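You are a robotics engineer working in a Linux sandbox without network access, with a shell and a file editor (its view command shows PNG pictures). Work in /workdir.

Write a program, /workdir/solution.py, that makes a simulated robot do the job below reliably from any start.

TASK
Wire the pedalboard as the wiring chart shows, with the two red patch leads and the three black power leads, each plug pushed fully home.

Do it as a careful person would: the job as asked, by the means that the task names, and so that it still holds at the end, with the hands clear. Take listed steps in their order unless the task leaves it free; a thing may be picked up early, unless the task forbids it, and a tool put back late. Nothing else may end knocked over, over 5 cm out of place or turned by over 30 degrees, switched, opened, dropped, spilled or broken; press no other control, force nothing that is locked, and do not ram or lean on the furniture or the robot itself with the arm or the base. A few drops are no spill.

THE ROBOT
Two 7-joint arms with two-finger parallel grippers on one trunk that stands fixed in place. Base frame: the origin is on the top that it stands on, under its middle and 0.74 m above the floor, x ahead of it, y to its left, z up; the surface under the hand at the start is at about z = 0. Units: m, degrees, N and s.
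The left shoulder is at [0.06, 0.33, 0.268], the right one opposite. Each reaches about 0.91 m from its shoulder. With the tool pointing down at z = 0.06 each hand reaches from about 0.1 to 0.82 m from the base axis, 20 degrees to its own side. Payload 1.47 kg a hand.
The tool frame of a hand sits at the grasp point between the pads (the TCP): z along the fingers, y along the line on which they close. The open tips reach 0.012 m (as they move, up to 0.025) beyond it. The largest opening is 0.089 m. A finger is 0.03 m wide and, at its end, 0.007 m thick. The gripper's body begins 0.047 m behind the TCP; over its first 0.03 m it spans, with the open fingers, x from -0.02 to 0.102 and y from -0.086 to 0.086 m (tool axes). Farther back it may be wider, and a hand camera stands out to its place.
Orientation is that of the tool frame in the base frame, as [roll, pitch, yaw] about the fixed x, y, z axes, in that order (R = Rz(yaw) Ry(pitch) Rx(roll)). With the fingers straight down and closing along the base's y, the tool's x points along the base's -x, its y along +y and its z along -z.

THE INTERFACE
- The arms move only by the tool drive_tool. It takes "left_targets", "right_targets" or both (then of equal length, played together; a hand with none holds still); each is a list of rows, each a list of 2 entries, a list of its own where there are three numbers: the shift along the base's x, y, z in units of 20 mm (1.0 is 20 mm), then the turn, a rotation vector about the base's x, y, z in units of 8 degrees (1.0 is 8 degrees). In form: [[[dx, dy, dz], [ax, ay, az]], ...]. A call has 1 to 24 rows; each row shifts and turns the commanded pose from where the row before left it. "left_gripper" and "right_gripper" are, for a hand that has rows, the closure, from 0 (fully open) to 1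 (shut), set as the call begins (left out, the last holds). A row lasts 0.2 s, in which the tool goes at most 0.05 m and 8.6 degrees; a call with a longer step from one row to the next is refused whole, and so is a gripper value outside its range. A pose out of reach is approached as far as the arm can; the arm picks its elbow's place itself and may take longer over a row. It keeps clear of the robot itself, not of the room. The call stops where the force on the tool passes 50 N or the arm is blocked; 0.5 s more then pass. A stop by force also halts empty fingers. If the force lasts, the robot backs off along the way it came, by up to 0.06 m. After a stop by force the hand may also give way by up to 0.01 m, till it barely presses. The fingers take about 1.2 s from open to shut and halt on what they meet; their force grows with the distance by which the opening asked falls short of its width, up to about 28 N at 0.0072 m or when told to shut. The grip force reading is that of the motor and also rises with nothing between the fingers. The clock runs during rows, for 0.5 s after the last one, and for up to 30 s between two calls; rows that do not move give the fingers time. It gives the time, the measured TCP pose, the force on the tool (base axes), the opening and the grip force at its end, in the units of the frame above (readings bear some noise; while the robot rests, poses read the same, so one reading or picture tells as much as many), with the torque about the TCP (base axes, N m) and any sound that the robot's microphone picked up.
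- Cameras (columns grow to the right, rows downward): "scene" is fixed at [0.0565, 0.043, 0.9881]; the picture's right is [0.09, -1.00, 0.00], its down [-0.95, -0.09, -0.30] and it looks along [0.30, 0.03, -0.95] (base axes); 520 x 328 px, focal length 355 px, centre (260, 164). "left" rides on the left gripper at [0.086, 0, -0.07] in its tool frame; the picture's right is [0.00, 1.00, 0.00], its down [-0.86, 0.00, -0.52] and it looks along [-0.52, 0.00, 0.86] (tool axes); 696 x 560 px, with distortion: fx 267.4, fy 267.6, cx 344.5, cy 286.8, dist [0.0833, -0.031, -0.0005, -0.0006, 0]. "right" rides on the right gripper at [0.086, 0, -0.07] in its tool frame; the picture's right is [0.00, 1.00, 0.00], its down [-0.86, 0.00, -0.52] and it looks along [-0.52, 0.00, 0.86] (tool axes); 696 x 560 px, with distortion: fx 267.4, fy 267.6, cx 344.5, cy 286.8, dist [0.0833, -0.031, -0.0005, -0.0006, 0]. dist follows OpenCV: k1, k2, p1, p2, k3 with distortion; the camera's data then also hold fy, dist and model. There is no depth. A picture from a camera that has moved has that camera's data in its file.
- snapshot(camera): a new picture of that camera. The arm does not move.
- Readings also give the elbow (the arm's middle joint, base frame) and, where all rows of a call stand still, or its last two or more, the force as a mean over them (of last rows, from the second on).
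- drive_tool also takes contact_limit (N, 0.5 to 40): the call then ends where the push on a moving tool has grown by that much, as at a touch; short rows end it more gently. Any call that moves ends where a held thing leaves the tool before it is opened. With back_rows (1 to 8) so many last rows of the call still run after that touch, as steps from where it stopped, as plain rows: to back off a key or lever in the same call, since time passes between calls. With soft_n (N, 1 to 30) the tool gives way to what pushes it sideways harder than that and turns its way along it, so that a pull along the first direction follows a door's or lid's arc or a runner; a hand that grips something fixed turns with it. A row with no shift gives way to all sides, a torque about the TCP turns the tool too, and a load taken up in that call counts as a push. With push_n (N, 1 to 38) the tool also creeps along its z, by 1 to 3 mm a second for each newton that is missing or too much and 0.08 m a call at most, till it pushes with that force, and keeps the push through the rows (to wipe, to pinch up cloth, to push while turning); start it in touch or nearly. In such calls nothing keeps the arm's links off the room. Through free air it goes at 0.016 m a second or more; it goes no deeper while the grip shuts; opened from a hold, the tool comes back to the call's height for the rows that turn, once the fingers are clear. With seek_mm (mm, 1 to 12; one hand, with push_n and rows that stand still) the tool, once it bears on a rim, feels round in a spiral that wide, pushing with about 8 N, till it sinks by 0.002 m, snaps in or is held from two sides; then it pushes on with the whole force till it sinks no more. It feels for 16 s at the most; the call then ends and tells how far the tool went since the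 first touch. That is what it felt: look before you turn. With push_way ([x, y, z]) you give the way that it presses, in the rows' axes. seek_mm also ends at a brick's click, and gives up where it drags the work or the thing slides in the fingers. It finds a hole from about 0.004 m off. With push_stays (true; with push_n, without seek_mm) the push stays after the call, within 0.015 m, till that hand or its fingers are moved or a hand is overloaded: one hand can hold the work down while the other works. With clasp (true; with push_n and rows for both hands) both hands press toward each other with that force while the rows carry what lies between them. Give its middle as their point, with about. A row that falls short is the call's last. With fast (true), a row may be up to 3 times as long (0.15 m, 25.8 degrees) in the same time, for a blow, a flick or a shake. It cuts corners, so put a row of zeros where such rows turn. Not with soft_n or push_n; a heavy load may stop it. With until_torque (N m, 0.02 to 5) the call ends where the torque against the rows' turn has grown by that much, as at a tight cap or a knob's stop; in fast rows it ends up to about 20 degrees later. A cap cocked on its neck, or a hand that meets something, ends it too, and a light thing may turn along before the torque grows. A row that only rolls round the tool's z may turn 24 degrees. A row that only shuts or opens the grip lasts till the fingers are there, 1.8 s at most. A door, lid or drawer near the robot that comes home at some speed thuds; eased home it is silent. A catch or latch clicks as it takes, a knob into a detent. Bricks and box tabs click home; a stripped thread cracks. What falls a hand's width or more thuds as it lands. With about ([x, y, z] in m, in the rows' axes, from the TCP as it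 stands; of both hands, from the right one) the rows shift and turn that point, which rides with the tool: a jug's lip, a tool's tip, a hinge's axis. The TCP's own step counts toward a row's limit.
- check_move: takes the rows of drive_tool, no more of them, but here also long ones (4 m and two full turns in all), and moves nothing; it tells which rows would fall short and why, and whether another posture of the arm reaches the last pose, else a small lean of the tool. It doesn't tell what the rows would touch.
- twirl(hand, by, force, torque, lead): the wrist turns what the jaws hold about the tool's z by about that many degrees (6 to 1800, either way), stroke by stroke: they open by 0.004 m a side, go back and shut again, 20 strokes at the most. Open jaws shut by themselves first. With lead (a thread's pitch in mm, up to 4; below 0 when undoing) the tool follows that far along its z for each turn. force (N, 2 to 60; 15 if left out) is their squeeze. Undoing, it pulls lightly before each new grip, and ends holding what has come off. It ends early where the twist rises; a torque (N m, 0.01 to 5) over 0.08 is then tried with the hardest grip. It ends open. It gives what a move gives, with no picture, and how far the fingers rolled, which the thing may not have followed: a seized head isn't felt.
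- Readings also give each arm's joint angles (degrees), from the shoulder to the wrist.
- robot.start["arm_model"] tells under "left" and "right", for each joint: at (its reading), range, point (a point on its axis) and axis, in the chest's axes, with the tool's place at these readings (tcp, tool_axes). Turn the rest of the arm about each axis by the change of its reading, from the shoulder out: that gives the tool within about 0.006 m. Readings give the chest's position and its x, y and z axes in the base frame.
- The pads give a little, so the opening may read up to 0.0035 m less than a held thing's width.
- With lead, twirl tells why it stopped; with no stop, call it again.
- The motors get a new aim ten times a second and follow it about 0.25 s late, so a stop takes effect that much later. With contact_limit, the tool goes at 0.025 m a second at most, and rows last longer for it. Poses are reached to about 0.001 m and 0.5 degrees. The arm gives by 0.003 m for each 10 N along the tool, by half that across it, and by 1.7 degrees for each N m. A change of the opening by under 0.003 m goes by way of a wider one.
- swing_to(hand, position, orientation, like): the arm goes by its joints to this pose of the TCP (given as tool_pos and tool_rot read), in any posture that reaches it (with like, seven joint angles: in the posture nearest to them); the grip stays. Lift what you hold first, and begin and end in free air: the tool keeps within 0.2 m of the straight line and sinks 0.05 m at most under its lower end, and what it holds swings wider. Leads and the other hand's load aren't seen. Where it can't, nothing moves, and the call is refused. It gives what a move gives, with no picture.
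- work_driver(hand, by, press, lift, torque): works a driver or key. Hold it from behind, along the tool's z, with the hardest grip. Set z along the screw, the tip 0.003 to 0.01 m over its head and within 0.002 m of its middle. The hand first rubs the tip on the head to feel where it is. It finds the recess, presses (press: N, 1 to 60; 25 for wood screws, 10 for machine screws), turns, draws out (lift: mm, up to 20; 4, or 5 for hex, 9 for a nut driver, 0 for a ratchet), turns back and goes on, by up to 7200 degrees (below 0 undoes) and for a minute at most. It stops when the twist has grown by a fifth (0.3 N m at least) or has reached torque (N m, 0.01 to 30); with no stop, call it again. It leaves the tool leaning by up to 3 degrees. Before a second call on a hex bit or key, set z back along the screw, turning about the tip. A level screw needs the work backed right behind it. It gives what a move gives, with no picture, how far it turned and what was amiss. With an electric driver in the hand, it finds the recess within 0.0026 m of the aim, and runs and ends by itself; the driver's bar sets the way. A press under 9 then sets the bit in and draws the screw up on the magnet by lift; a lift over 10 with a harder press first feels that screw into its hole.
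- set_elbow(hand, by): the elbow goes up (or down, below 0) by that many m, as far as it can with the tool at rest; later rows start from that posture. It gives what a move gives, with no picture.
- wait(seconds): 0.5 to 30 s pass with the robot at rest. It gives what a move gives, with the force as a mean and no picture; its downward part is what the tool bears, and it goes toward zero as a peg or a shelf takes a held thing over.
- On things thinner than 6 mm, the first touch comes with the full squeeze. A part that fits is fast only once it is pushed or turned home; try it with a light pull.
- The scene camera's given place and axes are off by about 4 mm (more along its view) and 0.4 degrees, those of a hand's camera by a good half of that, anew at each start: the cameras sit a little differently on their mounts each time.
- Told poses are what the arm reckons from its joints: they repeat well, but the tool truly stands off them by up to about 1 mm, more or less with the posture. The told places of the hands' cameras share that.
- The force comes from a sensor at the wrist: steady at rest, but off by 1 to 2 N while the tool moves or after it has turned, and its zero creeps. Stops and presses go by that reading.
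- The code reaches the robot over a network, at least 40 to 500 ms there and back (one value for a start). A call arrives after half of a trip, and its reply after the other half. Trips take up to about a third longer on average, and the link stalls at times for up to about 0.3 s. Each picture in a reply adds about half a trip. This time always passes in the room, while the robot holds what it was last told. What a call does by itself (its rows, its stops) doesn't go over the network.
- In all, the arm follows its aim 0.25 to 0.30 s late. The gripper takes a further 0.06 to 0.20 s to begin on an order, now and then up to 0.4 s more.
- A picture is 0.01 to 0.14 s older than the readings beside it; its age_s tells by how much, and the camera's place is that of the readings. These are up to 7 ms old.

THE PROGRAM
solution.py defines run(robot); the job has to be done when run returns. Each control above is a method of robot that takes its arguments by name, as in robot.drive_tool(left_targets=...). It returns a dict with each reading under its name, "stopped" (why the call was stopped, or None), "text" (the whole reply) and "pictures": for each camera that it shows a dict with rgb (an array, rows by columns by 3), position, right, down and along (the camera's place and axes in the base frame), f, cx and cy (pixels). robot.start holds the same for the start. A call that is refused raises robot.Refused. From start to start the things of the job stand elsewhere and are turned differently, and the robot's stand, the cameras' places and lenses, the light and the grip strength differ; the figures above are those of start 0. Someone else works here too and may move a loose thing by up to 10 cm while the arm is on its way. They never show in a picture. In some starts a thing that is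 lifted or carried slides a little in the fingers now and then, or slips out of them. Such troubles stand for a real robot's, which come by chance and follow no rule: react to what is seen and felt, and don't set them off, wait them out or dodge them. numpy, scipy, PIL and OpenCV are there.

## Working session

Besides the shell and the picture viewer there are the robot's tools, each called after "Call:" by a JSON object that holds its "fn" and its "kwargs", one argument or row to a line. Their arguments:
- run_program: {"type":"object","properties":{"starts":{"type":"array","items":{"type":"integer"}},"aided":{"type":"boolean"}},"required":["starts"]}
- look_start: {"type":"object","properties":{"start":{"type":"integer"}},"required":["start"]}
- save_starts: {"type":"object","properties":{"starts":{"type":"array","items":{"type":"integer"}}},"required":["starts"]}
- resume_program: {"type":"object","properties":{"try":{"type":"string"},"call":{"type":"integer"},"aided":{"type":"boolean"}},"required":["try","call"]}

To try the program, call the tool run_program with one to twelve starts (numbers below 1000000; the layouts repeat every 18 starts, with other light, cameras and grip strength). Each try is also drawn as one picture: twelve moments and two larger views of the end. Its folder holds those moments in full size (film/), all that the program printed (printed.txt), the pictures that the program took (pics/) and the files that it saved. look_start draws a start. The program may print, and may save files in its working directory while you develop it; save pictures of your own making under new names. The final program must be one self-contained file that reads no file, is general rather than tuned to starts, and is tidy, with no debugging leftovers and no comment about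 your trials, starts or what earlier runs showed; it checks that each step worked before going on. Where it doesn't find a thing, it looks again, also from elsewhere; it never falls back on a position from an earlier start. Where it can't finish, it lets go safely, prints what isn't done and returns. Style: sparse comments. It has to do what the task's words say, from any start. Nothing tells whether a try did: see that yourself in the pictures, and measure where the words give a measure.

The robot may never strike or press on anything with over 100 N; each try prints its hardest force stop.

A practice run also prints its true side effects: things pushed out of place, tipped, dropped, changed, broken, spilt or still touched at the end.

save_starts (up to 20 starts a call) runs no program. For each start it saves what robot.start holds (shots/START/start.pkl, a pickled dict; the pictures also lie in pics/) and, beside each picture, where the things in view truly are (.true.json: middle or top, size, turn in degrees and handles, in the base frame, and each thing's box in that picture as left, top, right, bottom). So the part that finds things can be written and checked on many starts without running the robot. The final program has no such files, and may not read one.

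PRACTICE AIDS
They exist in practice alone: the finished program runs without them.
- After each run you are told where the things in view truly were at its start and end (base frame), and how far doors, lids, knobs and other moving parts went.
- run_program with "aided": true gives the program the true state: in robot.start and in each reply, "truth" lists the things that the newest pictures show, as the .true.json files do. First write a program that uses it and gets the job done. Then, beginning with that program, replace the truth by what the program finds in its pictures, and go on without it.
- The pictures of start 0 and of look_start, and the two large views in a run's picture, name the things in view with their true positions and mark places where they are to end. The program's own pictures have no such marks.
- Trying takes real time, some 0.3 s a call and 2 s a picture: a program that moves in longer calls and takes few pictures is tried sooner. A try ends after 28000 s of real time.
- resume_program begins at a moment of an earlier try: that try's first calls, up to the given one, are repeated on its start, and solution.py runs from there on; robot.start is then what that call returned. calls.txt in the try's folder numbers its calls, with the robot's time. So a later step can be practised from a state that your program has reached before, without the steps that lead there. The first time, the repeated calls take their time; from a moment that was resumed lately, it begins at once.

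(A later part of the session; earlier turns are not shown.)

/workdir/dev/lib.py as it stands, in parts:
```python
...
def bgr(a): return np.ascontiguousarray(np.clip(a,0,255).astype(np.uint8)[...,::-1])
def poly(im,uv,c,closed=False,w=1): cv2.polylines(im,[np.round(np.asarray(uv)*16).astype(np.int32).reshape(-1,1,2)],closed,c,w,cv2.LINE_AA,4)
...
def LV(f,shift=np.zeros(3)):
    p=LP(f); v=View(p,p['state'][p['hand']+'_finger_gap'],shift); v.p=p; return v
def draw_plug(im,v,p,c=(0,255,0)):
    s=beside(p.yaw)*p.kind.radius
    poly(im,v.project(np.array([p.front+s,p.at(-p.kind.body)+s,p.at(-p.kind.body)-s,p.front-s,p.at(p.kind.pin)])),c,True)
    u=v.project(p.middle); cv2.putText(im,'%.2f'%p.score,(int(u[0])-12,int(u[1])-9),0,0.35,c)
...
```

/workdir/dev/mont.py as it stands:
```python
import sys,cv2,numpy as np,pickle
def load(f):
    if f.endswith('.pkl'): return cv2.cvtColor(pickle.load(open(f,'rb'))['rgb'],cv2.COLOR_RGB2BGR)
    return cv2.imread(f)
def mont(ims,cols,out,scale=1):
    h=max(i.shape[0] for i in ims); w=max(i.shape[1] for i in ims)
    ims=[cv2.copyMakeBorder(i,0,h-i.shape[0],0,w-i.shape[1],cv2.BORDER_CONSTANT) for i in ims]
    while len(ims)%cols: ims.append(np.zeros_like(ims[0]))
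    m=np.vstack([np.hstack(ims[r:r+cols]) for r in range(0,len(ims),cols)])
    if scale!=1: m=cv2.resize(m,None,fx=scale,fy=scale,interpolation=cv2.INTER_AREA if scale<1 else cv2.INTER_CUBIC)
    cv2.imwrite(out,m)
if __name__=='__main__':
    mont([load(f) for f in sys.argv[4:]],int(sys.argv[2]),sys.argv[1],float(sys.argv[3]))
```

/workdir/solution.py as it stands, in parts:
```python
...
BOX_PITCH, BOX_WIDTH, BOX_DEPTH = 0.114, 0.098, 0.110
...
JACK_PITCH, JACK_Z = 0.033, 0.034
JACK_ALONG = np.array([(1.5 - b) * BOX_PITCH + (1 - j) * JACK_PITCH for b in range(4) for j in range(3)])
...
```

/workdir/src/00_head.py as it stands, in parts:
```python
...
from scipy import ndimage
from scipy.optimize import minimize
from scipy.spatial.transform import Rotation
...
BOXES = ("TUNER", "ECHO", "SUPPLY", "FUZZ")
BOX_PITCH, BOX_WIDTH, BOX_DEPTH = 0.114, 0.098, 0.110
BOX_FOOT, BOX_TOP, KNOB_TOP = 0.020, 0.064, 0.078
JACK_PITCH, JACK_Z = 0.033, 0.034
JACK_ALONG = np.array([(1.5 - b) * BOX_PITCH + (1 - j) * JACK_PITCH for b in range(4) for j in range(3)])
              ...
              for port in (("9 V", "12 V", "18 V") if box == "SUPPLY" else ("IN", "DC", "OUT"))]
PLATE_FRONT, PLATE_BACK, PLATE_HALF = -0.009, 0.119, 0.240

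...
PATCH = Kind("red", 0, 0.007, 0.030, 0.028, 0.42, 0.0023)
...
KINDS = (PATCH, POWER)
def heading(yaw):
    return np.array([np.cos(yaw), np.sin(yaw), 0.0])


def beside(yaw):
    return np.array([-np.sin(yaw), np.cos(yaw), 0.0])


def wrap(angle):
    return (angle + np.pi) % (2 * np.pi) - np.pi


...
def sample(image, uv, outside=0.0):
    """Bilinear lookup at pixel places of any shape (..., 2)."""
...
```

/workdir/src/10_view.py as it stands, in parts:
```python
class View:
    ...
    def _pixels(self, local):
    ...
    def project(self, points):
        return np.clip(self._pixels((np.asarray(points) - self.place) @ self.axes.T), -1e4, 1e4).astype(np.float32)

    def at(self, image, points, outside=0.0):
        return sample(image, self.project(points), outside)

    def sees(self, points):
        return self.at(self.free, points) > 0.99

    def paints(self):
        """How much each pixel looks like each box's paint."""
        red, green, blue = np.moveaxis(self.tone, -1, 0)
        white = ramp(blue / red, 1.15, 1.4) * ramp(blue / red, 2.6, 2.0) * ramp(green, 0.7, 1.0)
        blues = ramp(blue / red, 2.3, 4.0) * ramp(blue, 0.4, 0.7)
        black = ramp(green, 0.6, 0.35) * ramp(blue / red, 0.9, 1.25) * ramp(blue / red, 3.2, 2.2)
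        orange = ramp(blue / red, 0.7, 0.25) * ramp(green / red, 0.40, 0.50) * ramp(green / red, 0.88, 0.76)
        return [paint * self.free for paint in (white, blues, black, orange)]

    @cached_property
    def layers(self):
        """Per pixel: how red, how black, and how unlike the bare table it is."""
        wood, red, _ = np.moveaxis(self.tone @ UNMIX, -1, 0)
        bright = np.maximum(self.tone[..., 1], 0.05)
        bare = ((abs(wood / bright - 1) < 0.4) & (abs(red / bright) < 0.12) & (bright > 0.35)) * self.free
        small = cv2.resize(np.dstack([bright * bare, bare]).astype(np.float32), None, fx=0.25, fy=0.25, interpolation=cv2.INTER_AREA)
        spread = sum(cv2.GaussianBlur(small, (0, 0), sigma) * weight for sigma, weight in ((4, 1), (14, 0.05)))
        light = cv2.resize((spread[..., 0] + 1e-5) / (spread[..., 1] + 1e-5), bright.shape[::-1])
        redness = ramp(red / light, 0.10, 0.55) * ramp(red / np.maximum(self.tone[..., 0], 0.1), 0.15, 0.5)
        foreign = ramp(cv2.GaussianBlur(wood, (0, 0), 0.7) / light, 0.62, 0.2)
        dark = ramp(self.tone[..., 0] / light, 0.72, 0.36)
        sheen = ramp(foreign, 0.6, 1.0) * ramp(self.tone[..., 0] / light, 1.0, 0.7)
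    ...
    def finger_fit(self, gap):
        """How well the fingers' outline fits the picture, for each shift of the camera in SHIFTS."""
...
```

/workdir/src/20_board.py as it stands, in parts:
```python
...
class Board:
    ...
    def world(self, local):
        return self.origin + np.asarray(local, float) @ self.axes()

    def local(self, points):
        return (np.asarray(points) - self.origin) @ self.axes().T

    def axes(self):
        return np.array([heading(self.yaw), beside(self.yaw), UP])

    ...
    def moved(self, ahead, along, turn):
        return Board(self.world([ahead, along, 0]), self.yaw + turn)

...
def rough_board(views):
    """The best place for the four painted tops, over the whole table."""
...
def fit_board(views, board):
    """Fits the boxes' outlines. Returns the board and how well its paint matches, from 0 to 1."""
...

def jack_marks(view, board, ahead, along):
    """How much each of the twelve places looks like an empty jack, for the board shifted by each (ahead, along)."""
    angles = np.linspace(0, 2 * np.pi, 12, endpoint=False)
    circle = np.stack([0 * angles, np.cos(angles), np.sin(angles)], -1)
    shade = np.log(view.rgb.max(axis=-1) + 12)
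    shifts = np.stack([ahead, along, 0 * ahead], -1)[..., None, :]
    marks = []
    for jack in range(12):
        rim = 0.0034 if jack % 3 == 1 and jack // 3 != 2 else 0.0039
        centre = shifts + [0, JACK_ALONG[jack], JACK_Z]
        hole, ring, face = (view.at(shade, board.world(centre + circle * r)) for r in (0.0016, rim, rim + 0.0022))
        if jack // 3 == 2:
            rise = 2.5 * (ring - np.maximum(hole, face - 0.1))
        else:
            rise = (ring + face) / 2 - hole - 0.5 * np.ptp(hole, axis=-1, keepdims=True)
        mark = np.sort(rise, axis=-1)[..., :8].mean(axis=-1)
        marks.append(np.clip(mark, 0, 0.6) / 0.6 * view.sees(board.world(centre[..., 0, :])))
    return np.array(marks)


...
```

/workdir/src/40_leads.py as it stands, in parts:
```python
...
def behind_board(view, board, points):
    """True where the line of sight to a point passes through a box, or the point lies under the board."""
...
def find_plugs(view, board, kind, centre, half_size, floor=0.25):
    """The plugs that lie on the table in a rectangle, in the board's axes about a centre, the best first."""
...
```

View /workdir/v/a.png

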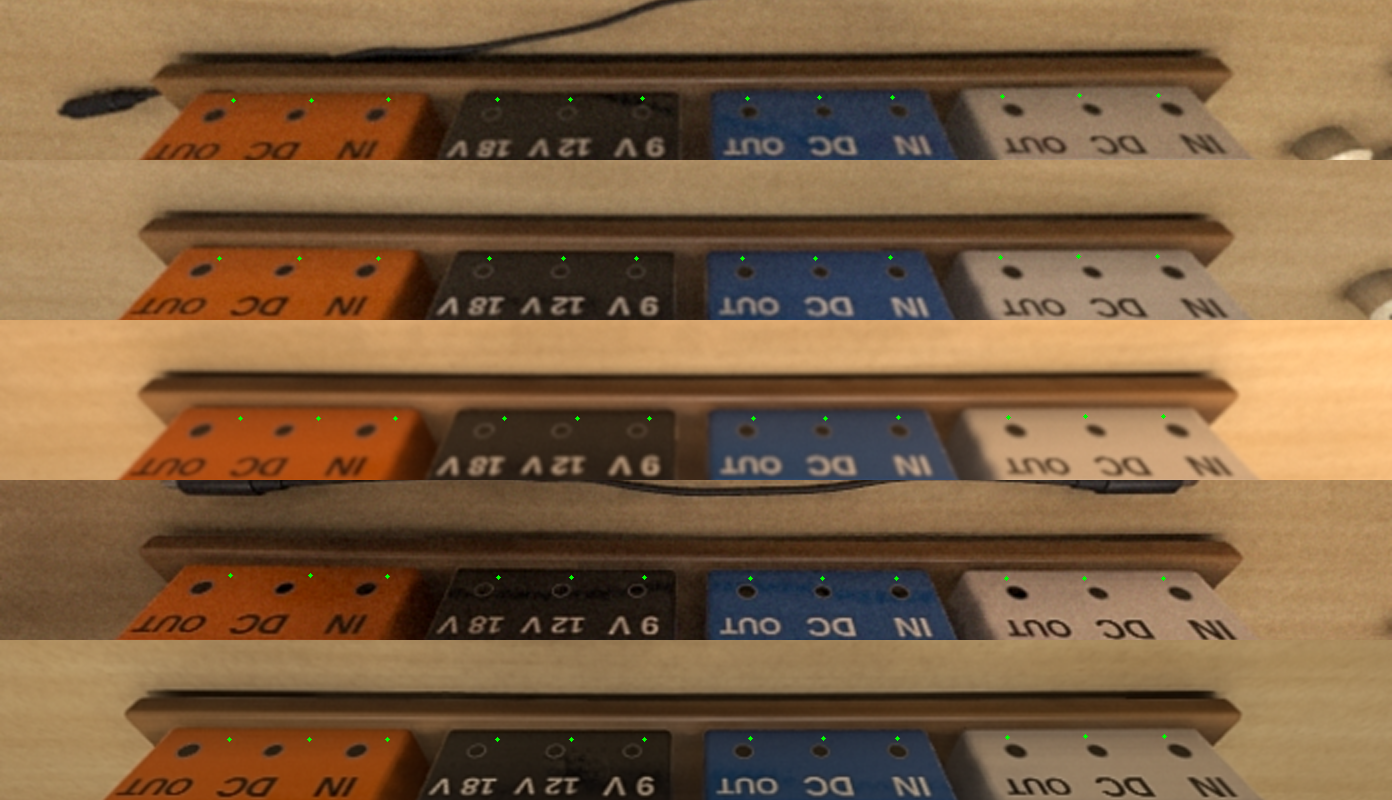

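```bash
cd /workdir && cat > /tmp/b.py <<'E'
exec(open('/workdir/dev/lib.py').read())
from scipy.optimize import least_squares
def spot_jacks(view,board,reach=0.012):
    angles=np.linspace(0,2*np.pi,12,endpoint=False)
    circle=np.stack([0*angles,np.cos(angles),np.sin(angles)],-1)
    shade=np.log(view.rgb.max(axis=-1)+12)
    out=[]
    for jack in range(12):
        c=np.array([0,JACK_ALONG[jack],JACK_Z])
        if not view.sees(board.world(c+circle*0.012)).all(): continue
        rim=0.0034 if jack%3==1 and jack//3!=2 else 0.0039
        for step,r in((0.0006,np.array([reach,0.007])),(0.0001,np.array([.0015,.0015]))):
            a,z=np.meshgrid(np.arange(-r[0],r[0]+step/2,step),np.arange(-r[1],r[1]+step/2,step),indexing='ij')
            centre=c+np.stack([0*a,a,z],-1)[...,None,:]
            hole,ring,face=(view.at(shade,board.world(centre+circle*q)) for q in(0.0016,rim,rim+0.0022))
            if jack//3==2: rise=2.5*(ring-np.maximum(hole,face-0.1))
            else: rise=(ring+face)/2-hole-0.5*np.ptp(hole,axis=-1,keepdims=True)
            m=np.sort(rise,axis=-1)[...,:8].mean(-1)
            m=ndimage.gaussian_filter(m,0.0004/step,mode='nearest')
            b=np.unravel_index(np.argmax(m),m.shape); c=centre[b][0]
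        if m[b]>0.08: out.append((jack,view.project(board.world(c)),m[b]))
    return out
for s in (19,20,21,23,24,25,27,29,30,32,33,34):
    v=LV(glob.glob(f'runs/005_start{s}/p006*')[0])
    B,q=fit_board([v],rough_board([v]))
    vs=[LV(glob.glob(f'runs/005_start{s}/p0{k}*')[0]) for k in('02','08','10')]
    obs=[(w,j,uv,m) for w in vs for j,uv,m in spot_jacks(w,B)]
    def res(x,sf):
        b=B.moved(*x[7:10]); r=[]
        R=Rotation.from_rotvec(x[3:6]).as_matrix()
        for w,j,uv,m in obs:
            loc=((b.jack(j)-w.place)@w.axes.T-x[:3])@R
            r.append(((w._pixels(loc)-w.centre)*(1+x[6])+w.centre-uv)/0.4)
        return np.r_[np.ravel(r),x[:7]/[.003,.003,.006,.006,.006,.006,sf]]
    for sf in(1e-5,0.02):
        f=least_squares(res,np.zeros(10),args=(sf,),loss='soft_l1',x_scale=.001)
        r=res(f.x,sf)[:-7]*0.4
        t=[t for t in v.p['truth'] if t['name']=='pedalboard'][0]; b=B.moved(*f.x[7:10])
        print(s,[sum(o[0] is w for o in obs) for w in vs],'t',np.round(f.x[:3]*1000,1),'r',np.round(np.degrees(f.x[3:6]),2),'f%.2f%%'%(f.x[6]*100),'med %.2f p90 %.2f'%(np.median(abs(r)),np.percentile(abs(r),90)),np.round((b.world([0.055,0,0])-t['centre'])[:2]*1000,1),round(np.degrees(b.yaw)-t['yaw']-90,1))
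E
python /tmp/b.py | cut -c1-260
```

```text
19 [2, 12, 7] t [ 1.6 -5.2 -1.6] r [-0.15 -0.19  0.56] f-0.00% med 0.17 p90 0.97 [-5.2 -3.1] -0.0
19 [2, 12, 7] t [ 0.8 -8.2  1.5] r [-0.3   0.01  0.28] f-2.50% med 0.15 p90 0.90 [-8.7 -3.1] 0.3
20 [6, 12, 7] t [ 0.5 -2.2 -2. ] r [-0.17 -0.31  0.12] f0.00% med 0.18 p90 0.80 [-6.6 -1. ] 0.0
20 [6, 12, 7] t [ 0.7 -1.8 -2.7] r [-0.13 -0.27  0.09] f0.48% med 0.15 p90 0.65 [-6.3 -0.5] 0.0
21 [4, 12, 7] t [ 0.9 -0.6  3.8] r [-0.38 -0.16  0.19] f-0.00% med 0.17 p90 0.40 [-4.1  1.8] 0.3
21 [4, 12, 7] t [ 0.7 -0.9  4.2] r [-0.43 -0.2   0.23] f-0.31% med 0.17 p90 0.43 [-4.3  1.4] 0.2
23 [0, 12, 7] t [-0.  -0.7  3.9] r [ 0.56 -0.06  0.11] f-0.00% med 0.08 p90 0.65 [-7.7  1.3] 0.2
23 [0, 12, 7] t [-0.  -2.3  4.6] r [ 0.4  -0.05  0.09] f-0.78% med 0.07 p90 0.66 [-9.   1.5] 0.3
24 [5, 12, 7] t [ 0.  -1.7  3.8] r [-0.1   0.08 -0.01] f-0.00% med 0.29 p90 1.08 [-2.6 -0.3] 0.5
24 [5, 12, 7] t [ 0.1 -2.4  4.5] r [-0.18  0.02  0.05] f-0.53% med 0.29 p90 1.07 [-3.1 -0.6] 0.4
25 [3, 12, 7] t [ 0.1 -0.2 -1.2] r [ 0.37 -0.16 -0.11] f0.00% med 0.10 p90 0.86 [-3.8 -2. ] -0.1
25 [3, 12, 7] t [ 0.   1.1 -2.4] r [ 0.44 -0.25  0.01] f1.04% med 0.10 p90 0.90 [-2.4 -2.7] -0.3
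27 [3, 12, 7] t [-0.  -0.4  1.3] r [ 0.1  -0.59 -0.  ] f-0.00% med 0.24 p90 1.14 [-4.7 -4.7] -0.4
27 [3, 12, 7] t [-0.  -1.1  1.9] r [ 0.06 -0.55 -0.05] f-0.54% med 0.26 p90 1.14 [-5.5 -4.4] -0.3
29 [7, 12, 7] t [ 1.  -2.2  0.1] r [-0.09 -0.23 -0.  ] f0.00% med 0.13 p90 0.65 [-5.4 -1.7] 0.4
29 [7, 12, 7] t [ 1.1 -2.  -0.3] r [-0.08 -0.2  -0.02] f0.23% med 0.13 p90 0.61 [-5.3 -1.4] 0.4
30 [0, 12, 7] t [-0.  -2.6  3. ] r [-0.01 -0.16  0.  ] f0.00% med 0.20 p90 0.76 [-5.7 -0.7] -0.6
30 [0, 12, 7] t [-0.  -1.3  2.2] r [ 0.1  -0.19  0.06] f0.77% med 0.23 p90 0.76 [-5.  -1.7] -0.6
32 [6, 12, 7] t [ 0.  -3.4  4.1] r [-0.1  -0.05  0.09] f0.00% med 0.15 p90 0.64 [-3.9 -1. ] -0.5
32 [6, 12, 7] t [ 0.  -3.1  3.5] r [-0.07 -0.01  0.07] f0.43% med 0.15 p90 0.54 [-3.5 -0.8] -0.5
33 [8, 12, 7] t [-0.3 -3.6  0.6] r [-0.08 -0.22  0.23] f0.00% med 0.16 p90 0.80 [-5.9 -1.9] 0.1
33 [8, 12, 7] t [-0.5 -3.2  0.1] r [-0.05 -0.19  0.22] f0.38% med 0.16 p90 0.64 [-5.6 -1.9] 0.1
34 [4, 12, 7] t [ 0.5 -2.3 -0.7] r [-0.01 -0.21  0.2 ] f-0.00% med 0.14 p90 0.91 [-6.  -1.2] -0.4
34 [4, 12, 7] t [ 0.2 -3.6  0.5] r [-0.07 -0.16  0.12] f-1.01% med 0.13 p90 0.84 [-7.4 -1.2] -0.3
```

```bash
cd /workdir && cat > /tmp/c.py <<'E'
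src=open('/tmp/b.py').read().split('for s in (19')[0]; exec(src)
D=[]
for s in (19,20,21,23,24,25,27,29,30,32,33,34):
    v=LV(glob.glob(f'runs/005_start{s}/p006*')[0])
    B,q=fit_board([v],rough_board([v]))
    vs=[LV(glob.glob(f'runs/005_start{s}/p0{k}*')[0]) for k in('08','10')]
    D.append((s,B,[(w,j,uv,m) for w in vs for j,uv,m in spot_jacks(w,B)],[t for t in v.p['truth'] if t['name']=='pedalboard'][0],vs))
def res1(x,g,B,obs):
    b=B.moved(*x[6:9]); R=Rotation.from_rotvec(x[3:6]).as_matrix()
    J=np.array([o[1] for o in obs])
    P=b.world(np.stack([0*J,(1.5-J//3)*(BOX_PITCH+g[1])+(1-J%3)*(JACK_PITCH+g[2]),JACK_Z+g[0]+0*J],-1))
    r=[(w._pixels(((p-w.place)@w.axes.T-x[:3])@R)-uv)/0.3 for p,(w,j,uv,m) in zip(P,obs)]
    return np.r_[np.ravel(r),x[:6]/[.0015,.0015,.003,.004,.004,.004]]
def res(X): return np.concatenate([res1(X[3+9*k:12+9*k],X[:3],d[1],d[2]) for k,d in enumerate(D)])
f=least_squares(res,np.zeros(3+9*len(D)),loss='soft_l1',x_scale=.001,max_nfev=30)
print(f.x[:3]*1000)
RR={}
for k,(s,B,obs,t,vs) in enumerate(D):
    x=f.x[3+9*k:12+9*k]; r=res1(x,f.x[:3],B,obs)[:-6].reshape(-1,2)*.3; b=B.moved(*x[6:9])
    for o,q in zip(obs,r): RR.setdefault((vs.index(o[0]),o[1]),[]).append(q)
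    sc=vs[1].finger_fit(vs[1].p['state']['right_finger_gap'])
    print(s,'t',np.round(x[:3]*1000,1),'r',np.round(np.degrees(x[3:6]),2),'med %.2f p90 %.2f'%(np.median(abs(r)),np.percentile(abs(r),90)),np.round(b.local(t['centre'])[:2]*1000,1),round(np.degrees(b.yaw)-t['yaw']-90,1),'finger',SHIFTS[np.argmax(sc)]*1000,sc.max().round(2))
for k in sorted(RR): print(k,np.round(np.median(RR[k],0),2),np.round(np.std(RR[k],0),2))
E
python /tmp/c.py | cut -c1-260
```

```text
[1.16333358 0.95509155 0.07351392]
19 t [-0.  -0.3 -2.1] r [0.25 0.06 0.31] med 0.10 p90 0.45 [57.1  2.6] 0.3 finger [ 1.6 -2.2  0. ] 0.07
20 t [-0.   0.6 -3.1] r [-0.07 -0.1  -0.01] med 0.07 p90 0.31 [59.3 -0. ] 0.2 finger [-1.4  0.2  0. ] 0.1
21 t [-0.   2.6  2.8] r [-0.21  0.1   0.03] med 0.11 p90 0.27 [56.5 -2.8] 0.5 finger [-2.4  1.6  0. ] 0.08
23 t [-0.   0.4  2.5] r [ 0.32 -0.04  0.18] med 0.08 p90 0.30 [60.9 -1.3] 0.1 finger [ 3.4 -2.8  0. ] 0.05
24 t [0.  0.4 2.7] r [-0.18  0.2  -0.01] med 0.16 p90 0.60 [55.3 -0.5] 0.5 finger [ 3.8 -1.2  0. ] 0.1
25 t [-0.   0.4 -2.7] r [ 0.04 -0.21  0.03] med 0.10 p90 0.39 [57.1  2.5] -0.3 finger [-5.  -0.6  0. ] 0.08
27 t [-0.   1.6  0.1] r [ 0.03 -0.45 -0.03] med 0.20 p90 0.81 [57.5  3.8] -0.4 finger [-5.  -0.4  0. ] 0.09
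29 t [-0.   0.1 -1.1] r [-0.12 -0.19  0.03] med 0.10 p90 0.34 [58.1  2. ] 0.3 finger [ 1.  -0.8  0. ] 0.09
30 t [ 0.  -1.1  1.6] r [-0.16 -0.07  0.  ] med 0.13 p90 0.67 [56.8  3.8] -0.6 finger [-5.  -1.4  0. ] 0.08
32 t [ 0.  -0.6  3. ] r [-0.01  0.13  0.01] med 0.08 p90 0.43 [56.5 -0.2] -0.4 finger [-4.8 -1.   0. ] 0.1
33 t [-0.  -0.3 -0.4] r [ 0.08 -0.03  0.12] med 0.08 p90 0.55 [58.4  0.5] 0.2 finger [ 2.4 -1.8  0. ] 0.1
34 t [-0.   0.4 -1.7] r [ 0.07 -0.01  0.1 ] med 0.12 p90 0.63 [58.7  0.2] -0.3 finger [ 1.  -0.4  0. ] 0.08
(0, 0) [0.07 0.04] [0.08 0.1 ]
(0, 1) [-0.05  0.09] [0.16 0.11]
(0, 2) [-0.24 -0.03] [0.37 0.23]
(0, 3) [ 0.43 -0.07] [0.52 0.37]
(0, 4) [ 0.29 -0.04] [0.26 0.16]
(0, 5) [ 0.33 -0.12] [0.38 0.44]
(0, 6) [-0.46  0.05] [0.34 0.06]
(0, 7) [-0.45  0.01] [0.27 0.05]
(0, 8) [-0.34  0.01] [0.25 0.04]
(0, 9) [0.05 0.01] [0.2  0.16]
(0, 10) [0.09 0.02] [0.18 0.08]
(0, 11) [0.09 0.08] [0.13 0.09]
(1, 2) [-0.18  0.05] [0.35 0.11]
(1, 3) [ 0.05 -0.01] [0.18 0.12]
(1, 4) [0.14 0.06] [0.16 0.13]
(1, 5) [ 0.11 -0.1 ] [0.2  0.39]
(1, 9) [-0.12 -0.  ] [0.14 0.06]
(1, 10) [-0.01  0.03] [0.37 0.06]
(1, 11) [0.07 0.  ] [0.4  0.14]
```

```bash
cd /workdir && python - <<'E'
import re
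p='src/00_head.py'; s=open(p).read()
s=s.replace("= 0.114, 0.098, 0.110","= 0.115, 0.099, 0.110").replace("0.033, 0.034","0.033, 0.035").replace("-0.009, 0.119, 0.240","-0.007, 0.121, 0.240")
s=s.replace("import minimize","import least_squares, minimize")
open(p,'w').write(s)
p='src/20_board.py'; s=open(p).read()
i=s.index("def jack_marks")
s=s[:i]+'''def spot_jack(view, board, jack, reach):
    """The pixel near its expected place that looks most like this empty jack, and how much it does."""
    angles = np.linspace(0, 2 * np.pi, 12, endpoint=False)
    circle = np.stack([0 * angles, np.cos(angles), np.sin(angles)], -1)
    centre = np.array([0, JACK_ALONG[jack], JACK_Z])
    rim = 0.0034 if jack % 3 == 1 and jack // 3 != 2 else 0.0039
    for step, half in ((0.0006, (reach, 0.7 * reach)), (0.0001, (0.0012, 0.0012))):
        along, up = np.meshgrid(*(np.arange(-h, h + step / 2, step) for h in half), indexing="ij")
        centres = centre + np.stack([0 * up, along, up], -1)
        hole, ring, face = (view.at(view.shade, board.world(centres[..., None, :] + circle * r)) for r in (0.0016, rim, rim + 0.0022))
        if jack // 3 == 2:
            rise = 2.5 * (ring - np.maximum(hole, face - 0.1))
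        else:
            rise = (ring + face) / 2 - hole - 0.5 * np.ptp(hole, axis=-1, keepdims=True)
        marks = ndimage.gaussian_filter(np.sort(rise, axis=-1)[..., :8].mean(axis=-1), 0.0004 / step, mode="nearest")
        centre = centres[np.unravel_index(np.argmax(marks), marks.shape)]
    clear = view.sees(board.world(centre + circle * 0.006)).all()
    return view.project(board.world(centre)), float(marks.max()) * clear


def fit_jacks(view, board, empty, reach=0.008, depth_error=1e-5):
    """Fits the board to its empty jacks. Returns it, the jacks that agree, and the camera's shift along its view."""
    spots = {jack: spot_jack(view, board, jack, reach) for jack in empty if view.sees(board.jack(jack))}
    jacks = np.array([jack for jack, (_, mark) in spots.items() if mark > 0.1], int)
    if not len(jacks):
        return board, [], 0.0
    pixels = np.array([spots[jack][0] for jack in jacks])
    places = np.array([(0, JACK_ALONG[jack], JACK_Z) for jack in jacks])

    def misses(change):
        points = board.moved(*change[:3]).world(places) - change[3] * view.axes[2]
        return view.pixels((points - view.place) @ view.axes.T) - pixels

    def solve(chosen):
        def residuals(change):
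            return np.r_[misses(change)[chosen].ravel() / 0.4, change / [reach, reach, 0.015, depth_error]]
        return least_squares(residuals, np.zeros(4), loss="soft_l1", x_scale=0.001).x

    indices = range(len(jacks))
    trials = [solve([a, b]) for a in indices for b in indices if b - a in (0, 4)]
    change = min(trials, key=lambda c: np.minimum(np.linalg.norm(misses(c), axis=1), 2.5).sum() + np.linalg.norm(c[:2]) / reach)
    for limit in (3.0, 1.8):
        agree = np.linalg.norm(misses(change), axis=1) < limit
        change = solve(agree)
    return board.moved(*change[:3]), jacks[agree].tolist(), change[3]


'''
open(p,'w').write(s)
p='src/10_view.py'; s=open(p).read()
s=s.replace("_pixels(","pixels(")
s=s.replace('''    def paints(self):''','''    @cached_property
    def shade(self):
        return np.log(self.rgb.max(axis=-1) + 12)

    def paints(self):''')
s=s.replace('''    def sees(self, points):''','''    def on_plane(self, points, height):
        """Where the lines of sight through these points meet a level plane."""
        rays = np.asarray(points) - self.place
        return self.place + rays * ((height - self.place[2]) / rays[..., 2:])

    def sees(self, points):''')
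open(p,'w').write(s)
E
cat > src/45_trace.py <<'E'
TRACE_STEP = 0.004


@dataclass
class Lead:
    """path runs from the first end's tail to the second's; an end that wasn't found is None."""
    kind: Kind
    ends: list
    path: np.ndarray
    cost: float


class Tracer:
    """Follows the cables of one colour over the table."""
    CELL = 0.001

    def __init__(self, views, board, kind):
        self.views, self.board, self.kind = views, board, kind
        self.corner = np.array([-0.42, -0.5])
        grid = np.meshgrid(np.arange(0, 0.62, self.CELL), np.arange(0, 1.0, self.CELL))
        points = board.world(np.stack([grid[0] + self.corner[0], grid[1] + self.corner[1], 0 * grid[0] + kind.cable_radius], -1))
        self.cost = np.full(points.shape[:2], 0.5, np.float32)
        for view in reversed(views):
            layers = view.at(view.layers, points)
            own = cv2.GaussianBlur(layers[..., kind.layer], (0, 0), 0.9)
            broad = cv2.morphologyEx(own, cv2.MORPH_OPEN, cv2.getStructuringElement(cv2.MORPH_ELLIPSE, (17, 17)))
            cover = cv2.dilate(layers[..., 1 - kind.layer], np.ones((3, 3)))
            cost = np.minimum(1 - np.minimum((own - 0.6 * broad) / 0.85, 1), 1 - 0.6 * cover)
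            seen = view.sees(points) & ~behind_board(view, board, points)
            self.cost[seen] = cost[seen]

    def _start(self, plug):
        view = self.views[0]
        tail, back = self.board.local(view.on_plane([plug.tail, plug.tail - 0.01 * heading(plug.yaw)], self.kind.cable_radius))[:, :2]
        return tail, np.arctan2(*(back - tail)[::-1])

    def _grow(self, plug):
        """Beam search for smooth paths along the colour; one (places, headings, costs, parents) for each step."""
        place, way = self._start(plug)
        sideways, turned = (grid.ravel() for grid in np.meshgrid(np.linspace(-0.003, 0.003, 7), np.linspace(-0.3, 0.3, 5)))
        places = place + sideways[:, None] * beside(way)[:2]
        steps = [(places, way + turned, (sideways / 0.003) ** 2 * 0.3 + turned ** 2 * 4, None)]
        turns = np.array([-0.36, -0.22, -0.12, -0.05, 0, 0.05, 0.12, 0.22, 0.36])
        for _ in range(round(1.12 * self.kind.cable / TRACE_STEP)):
            places, ways, costs, _ = steps[-1]
            parents = np.repeat(np.arange(len(ways)), len(turns))
            turn = np.tile(turns, len(ways))
            ways = ways[parents] + turn
            ahead = TRACE_STEP * np.stack([np.cos(ways), np.sin(ways)], -1)
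            places = places[parents] + ahead
            miss = sample(self.cost, (np.stack([places, places - ahead / 2]) - self.corner) / self.CELL, 0.7).mean(axis=0)
            costs = costs[parents] + miss + 9 * turn ** 2
            order = np.argsort(costs)
            cells = np.c_[places / 0.0016, wrap(ways) / 0.1][order].round() @ [1e6, 1e3, 1]
            keep = order[np.sort(np.unique(cells, return_index=True)[1])[:900]]
            steps.append((places[keep], ways[keep], costs[keep], parents[keep]))
        return steps

    def _path(self, steps, count, index):
        path = []
        for places, _, _, parents in steps[count::-1]:
            path.append([*places[index], self.kind.cable_radius])
            index = index if parents is None else parents[index]
        return self.board.world(path[::-1])

    def leads_from(self, plug, others):
        """The best lead from a plug to each of the others, and last the best one with an open end."""
        steps = self._grow(plug)
        full = self.kind.cable / TRACE_STEP
        leads = []
        for other in others:
            place, way = self._start(other)
            best = (np.inf, 0, 0)
            for count in range(round(0.75 * full), len(steps)):
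                places, ways, costs, _ = steps[count]
                total = costs + 0.5 * np.linalg.norm(places - place, axis=1) / TRACE_STEP * 3 + 3 * abs(wrap(ways - way - np.pi))
                best = min(best, (total.min() + ((count / full - 1) / 0.04) ** 2, count, int(np.argmin(total))))
            leads.append(Lead(self.kind, [plug, other], self._path(steps, *best[1:]), best[0]))
        return leads + [Lead(self.kind, [plug, None], self._path(steps, round(full), 0), steps[round(full)][2][0])]


E
cat > /tmp/a.py <<'E'
exec(open('/workdir/dev/lib.py').read())
ims=[]
for s in (19,20,21,23,24,25,27,29,30,32,33,34):
    v=LV(glob.glob(f'runs/005_start{s}/p006*')[0])
    B,q=fit_board([v],rough_board([v]))
    f=LV(glob.glob(f'runs/005_start{s}/p008*')[0])
    t=time.time(); B2,js,dz=fit_jacks(f,B,range(12),0.012,0.004)
    print(s,round(q,2),len(js),round(dz*1000,1),np.round(B.local(B2.origin)*1000,1),round(np.degrees(B2.yaw-B.yaw),2),round(time.time()-t,2))
    v=LV(glob.glob(f'runs/005_start{s}/p006*')[0],np.array([0,0,dz]))
    B,q=fit_board([v],B)
    im=bgr(v.rgb)
    for kind in KINDS:
        ps=[p for p in find_plugs(v,B,kind,B.world([-0.13,0,0]),(0.25,0.42)) if p.score>0.55]
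        t=time.time(); T=Tracer([v],B,kind)
        for p in ps:
            draw_plug(im,v,p)
            ls=T.leads_from(p,[o for o in ps if o is not p])
            b=min(ls[:-1],key=lambda l:l.cost)
            print('   ',kind.name,np.round(sorted(l.cost for l in ls[:-1])[:3],1),round(ls[-1].cost,1),round((len(b.path)-1)*4))
            poly(im,v.project(b.path),(255,255,0) if kind is PATCH else (0,255,255))
        print(round(time.time()-t,2))
    ims.append(im[40:400])
cv2.imwrite('v/a.png',np.vstack([np.hstack(ims[k:k+2]) for k in (0,2,4)]))
cv2.imwrite('v/b.png',np.vstack([np.hstack(ims[k:k+2]) for k in (6,8,10)]))
E
python /tmp/a.py > /tmp/o.txt; grep -v '^ ' /tmp/o.txt | paste - - - ; grep '^ ' /tmp/o.txt | tr -s ' ' | paste - - - - - | cut -c1-220
```

```text
19 0.82 12 -0.6 [2.  0.5 0. ] -0.02 0.23	0.98	1.01
20 0.75 12 -3.8 [ 0. -0.  0.] -0.22 0.17	0.94	1.0
21 0.77 12 -0.8 [-1.6  0.2  0. ] -0.35 0.16	0.92	1.11
23 0.78 12 3.5 [0.2 0.9 0. ] -0.17 0.2	1.13	1.22
24 0.74 12 1.6 [-0.   0.4  0. ] -0.27 0.16	0.91	1.11
25 0.79 12 -2.8 [-0.8  0.8  0. ] -0.24 0.2	0.97	1.09
27 0.77 12 -1.3 [-1.6  0.4  0. ] -0.15 0.18	1.11	1.11
29 0.8 12 -1.6 [0.1 0.5 0. ] -0.07 0.17	1.65	1.9
30 0.83 12 2.4 [-4.1 -0.7  0. ] 1.1 0.37	1.68	1.78
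32 0.74 12 3.8 [-0.3  0.2  0. ] -0.35 0.19	0.9	1.04
33 0.77 12 0.5 [ 0.3 -0.5  0. ] -0.15 0.17	0.93	0.85
34 0.78 12 -1.8 [-0.5  0.5  0. ] -0.26 0.17	0.92	1.01
 red [ 3.4 38.9 188. ] 3.1 424	 red [ 3.7 38.9 128.7] 2.7 424	 red [ 4. 37. 187.5] 3.0 428	 red [ 3.4 37.4 126.7] 3.0 424	 black [ 2.9 73.9 87.2] 2.3 328
 black [ 2.3 64.1 96.2] 2.1 328	 black [17.9 57. 82.4] 17.6 328	 black [ 28.9 60.3 132.9] 28.1 328	 black [18. 50.7 79.7] 17.7 328	 black [ 28.9 58.7 115.5] 28.0 328
 red [ 3.4 32.8 150.2] 2.3 432	 red [ 3.4 31.7 164.5] 2.3 432	 red [ 3.5 30.4 164.2] 2.5 432	 red [ 3.5 32.1 149.5] 2.3 432	 black [11.6 50.3 70.9] 11.2 332
 black [ 2.3 62.3 63.3] 1.9 332	 black [ 2.7 50.1 61.7] 2.2 332	 black [11.6 59.6 63.7] 11.3 332	 black [14.5 63.4 73.2] 13.8 332	 black [14. 55.1 74.6] 13.3 332
 red [ 4. 29.3 182.8] 2.3 436	 red [ 4. 65.8 130.8] 2.5 436	 red [ 4.1 71.8 183.2] 2.9 436	 red [ 4.2 36.7 130. ] 3.0 436	 black [10.5 59.8 67.5] 9.9 336
 black [ 3.9 39.4 65.4] 3.4 336	 black [ 4.3 50.2 78.9] 3.9 336	 black [10.3 42.3 83.4] 9.7 336	 black [16.5 70.5 79.9] 15.9 336	 black [16.9 85.4 88.7] 16.2 336
 red [ 4.7 44.2 204. ] 4.3 428	 red [ 4.2 51.1 104.1] 3.6 428	 red [ 4. 39.6 202. ] 3.3 428	 red [ 4.8 46. 102.8] 4.3 428	 black [ 8.8 52.5 57.3] 8.0 332
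 black [ 9.2 57.2 73.4] 8.4 332	 black [29.3 31.8 65.8] 27.4 316	 black [32.2 70.6 80.7] 31.5 328	 black [51.9 55.9 70.8] 27.6 276	 black [32.6 61.3 67.7] 32.2 332
 red [ 3. 58.2 220.8] 2.3 428	 red [ 4.4 65.5 91.9] 3.3 432	 red [ 4.6 78.7 224.1] 3.5 432	 red [ 3.6 84.6 93.2] 2.7 428	 black [ 2.4 64.5 88. ] 1.9 332
 black [12.4 34.2 73.9] 12.0 332	 black [12. 36.8 71.4] 10.7 332	 black [ 2.2 72. 75.7] 1.8 332	 black [ 8.4 35.9 89.6] 8.2 332	 black [ 8.5 34.1 78. ] 8.4 332
 red [ 4. 33. 182.9] 3.3 428	 red [ 4.6 35.4 136.8] 4.0 428	 red [ 4.6 61.1 183.7] 3.8 428	 red [ 3.9 62.6 135.9] 3.0 428	 black [ 9.5 14.4 47.2] 8.7 332
 black [ 9.6 42.7 42.8] 8.7 332	 black [13.4 14.7 36.7] 11.0 332	 black [13. 43.2 47.2] 12.3 332	 black [13.4 43.3 43.4] 13.2 332	 black [13.4 35.7 42.2] 12.7 332
 red [ 3.7 38. 144.7] 2.6 432	 red [ 3.8 28. 169.7] 2.7 432	 red [ 3.8 36.8 171. ] 2.7 428	 red [ 3.4 29.7 143.2] 2.5 428	 black [15.1 31.7 93.3] 14.9 332
 black [ 3.7 65.6 73.7] 2.8 328	 black [11.7 28. 82.7] 11.3 332	 black [11.6 42.9 74.3] 11.1 332	 black [ 3.7 72.6 80.1] 2.8 328	 black [15.3 45. 85.8] 15.0 332
 red [ 2.9 59.6 198.1] 2.4 428	 red [ 3.1 42. 116.6] 2.4 428	 red [ 3.7 39.5 197. ] 3.0 428	 red [ 3.6 64.8 118.5] 2.9 428	 black [ 6.5 63. 66.7] 5.6 328
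 black [11.2 67.7 69.6] 10.4 332	 black [11. 68.6 71.3] 10.6 332	 black [ 6.4 74. 92.5] 5.6 328	 black [11. 69.3 96. ] 10.8 332	 black [11.2 67.5 70.8] 10.4 332
 red [ 3. 38.6 192.8] 2.3 428	 red [ 2.8 43.6 119.5] 2.4 428	 red [ 2.8 37.6 193.2] 2.5 428	 red [ 3.3 40.9 120.3] 2.7 428	 black [ 4.5 36.7 39.8] 3.9 328
 black [ 4.9 37.7 68.9] 4.4 328	 black [ 1.8 37.3 65.7] 1.2 332	 black [ 5.4 37.7 54.6] 4.7 328	 black [ 4.6 36.5 81.4] 4.1 328	 black [ 1.6 51. 78.3] 1.3 332
 red [ 2.8 28.4 184.9] 2.4 428	 red [ 3.3 31.4 127.8] 2.7 428	 red [ 3.3 29.8 183.8] 2.6 428	 red [ 3.4 31.9 127.7] 2.7 428	 black [ 5.7 58.2 68.7] 5.2 332
 black [ 2.2 66.7 71.9] 1.6 332	 black [ 5.9 57.2 69.5] 5.3 332	 black [ 2.1 65. 78.2] 1.3 332	 black [ 5. 56.9 67.7] 4.2 332	 black [ 5.2 57.6 70.3] 4.6 332
 red [ 3.6 53.3 196.6] 3.1 428	 red [ 3. 54. 195.3] 2.4 428	 red [ 2.8 54.7 125.8] 2.2 428	 red [ 3.3 57.5 126.3] 2.8 428	 black [ 2.2 42.3 113.5] 1.6 332
 black [ 6.8 47.1 150.9] 6.3 332	 black [ 7.2 42.9 46. ] 6.7 332	 black [ 2.4 37.9 69.7] 1.8 332	 black [ 65. 96.2 112.6] 12.4 332	 red [ 3.2 40.3 180.5] 2.6 428
 red [ 4.9 43.9 133.8] 3.8 428	 red [ 4.8 33.9 180.3] 3.6 432	 red [ 2.9 34.7 134.8] 2.4 428	 black [ 6.1 47.2 57.9] 5.6 332	 black [ 6.2 45.9 73.3] 5.7 332
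 black [10.1 23.1 51. ] 9.4 332	 black [13.6 25.7 66.2] 13.2 332	 black [10.1 38.7 48.6] 9.4 332	 black [13.8 42. 80.9] 13.3 332	
```

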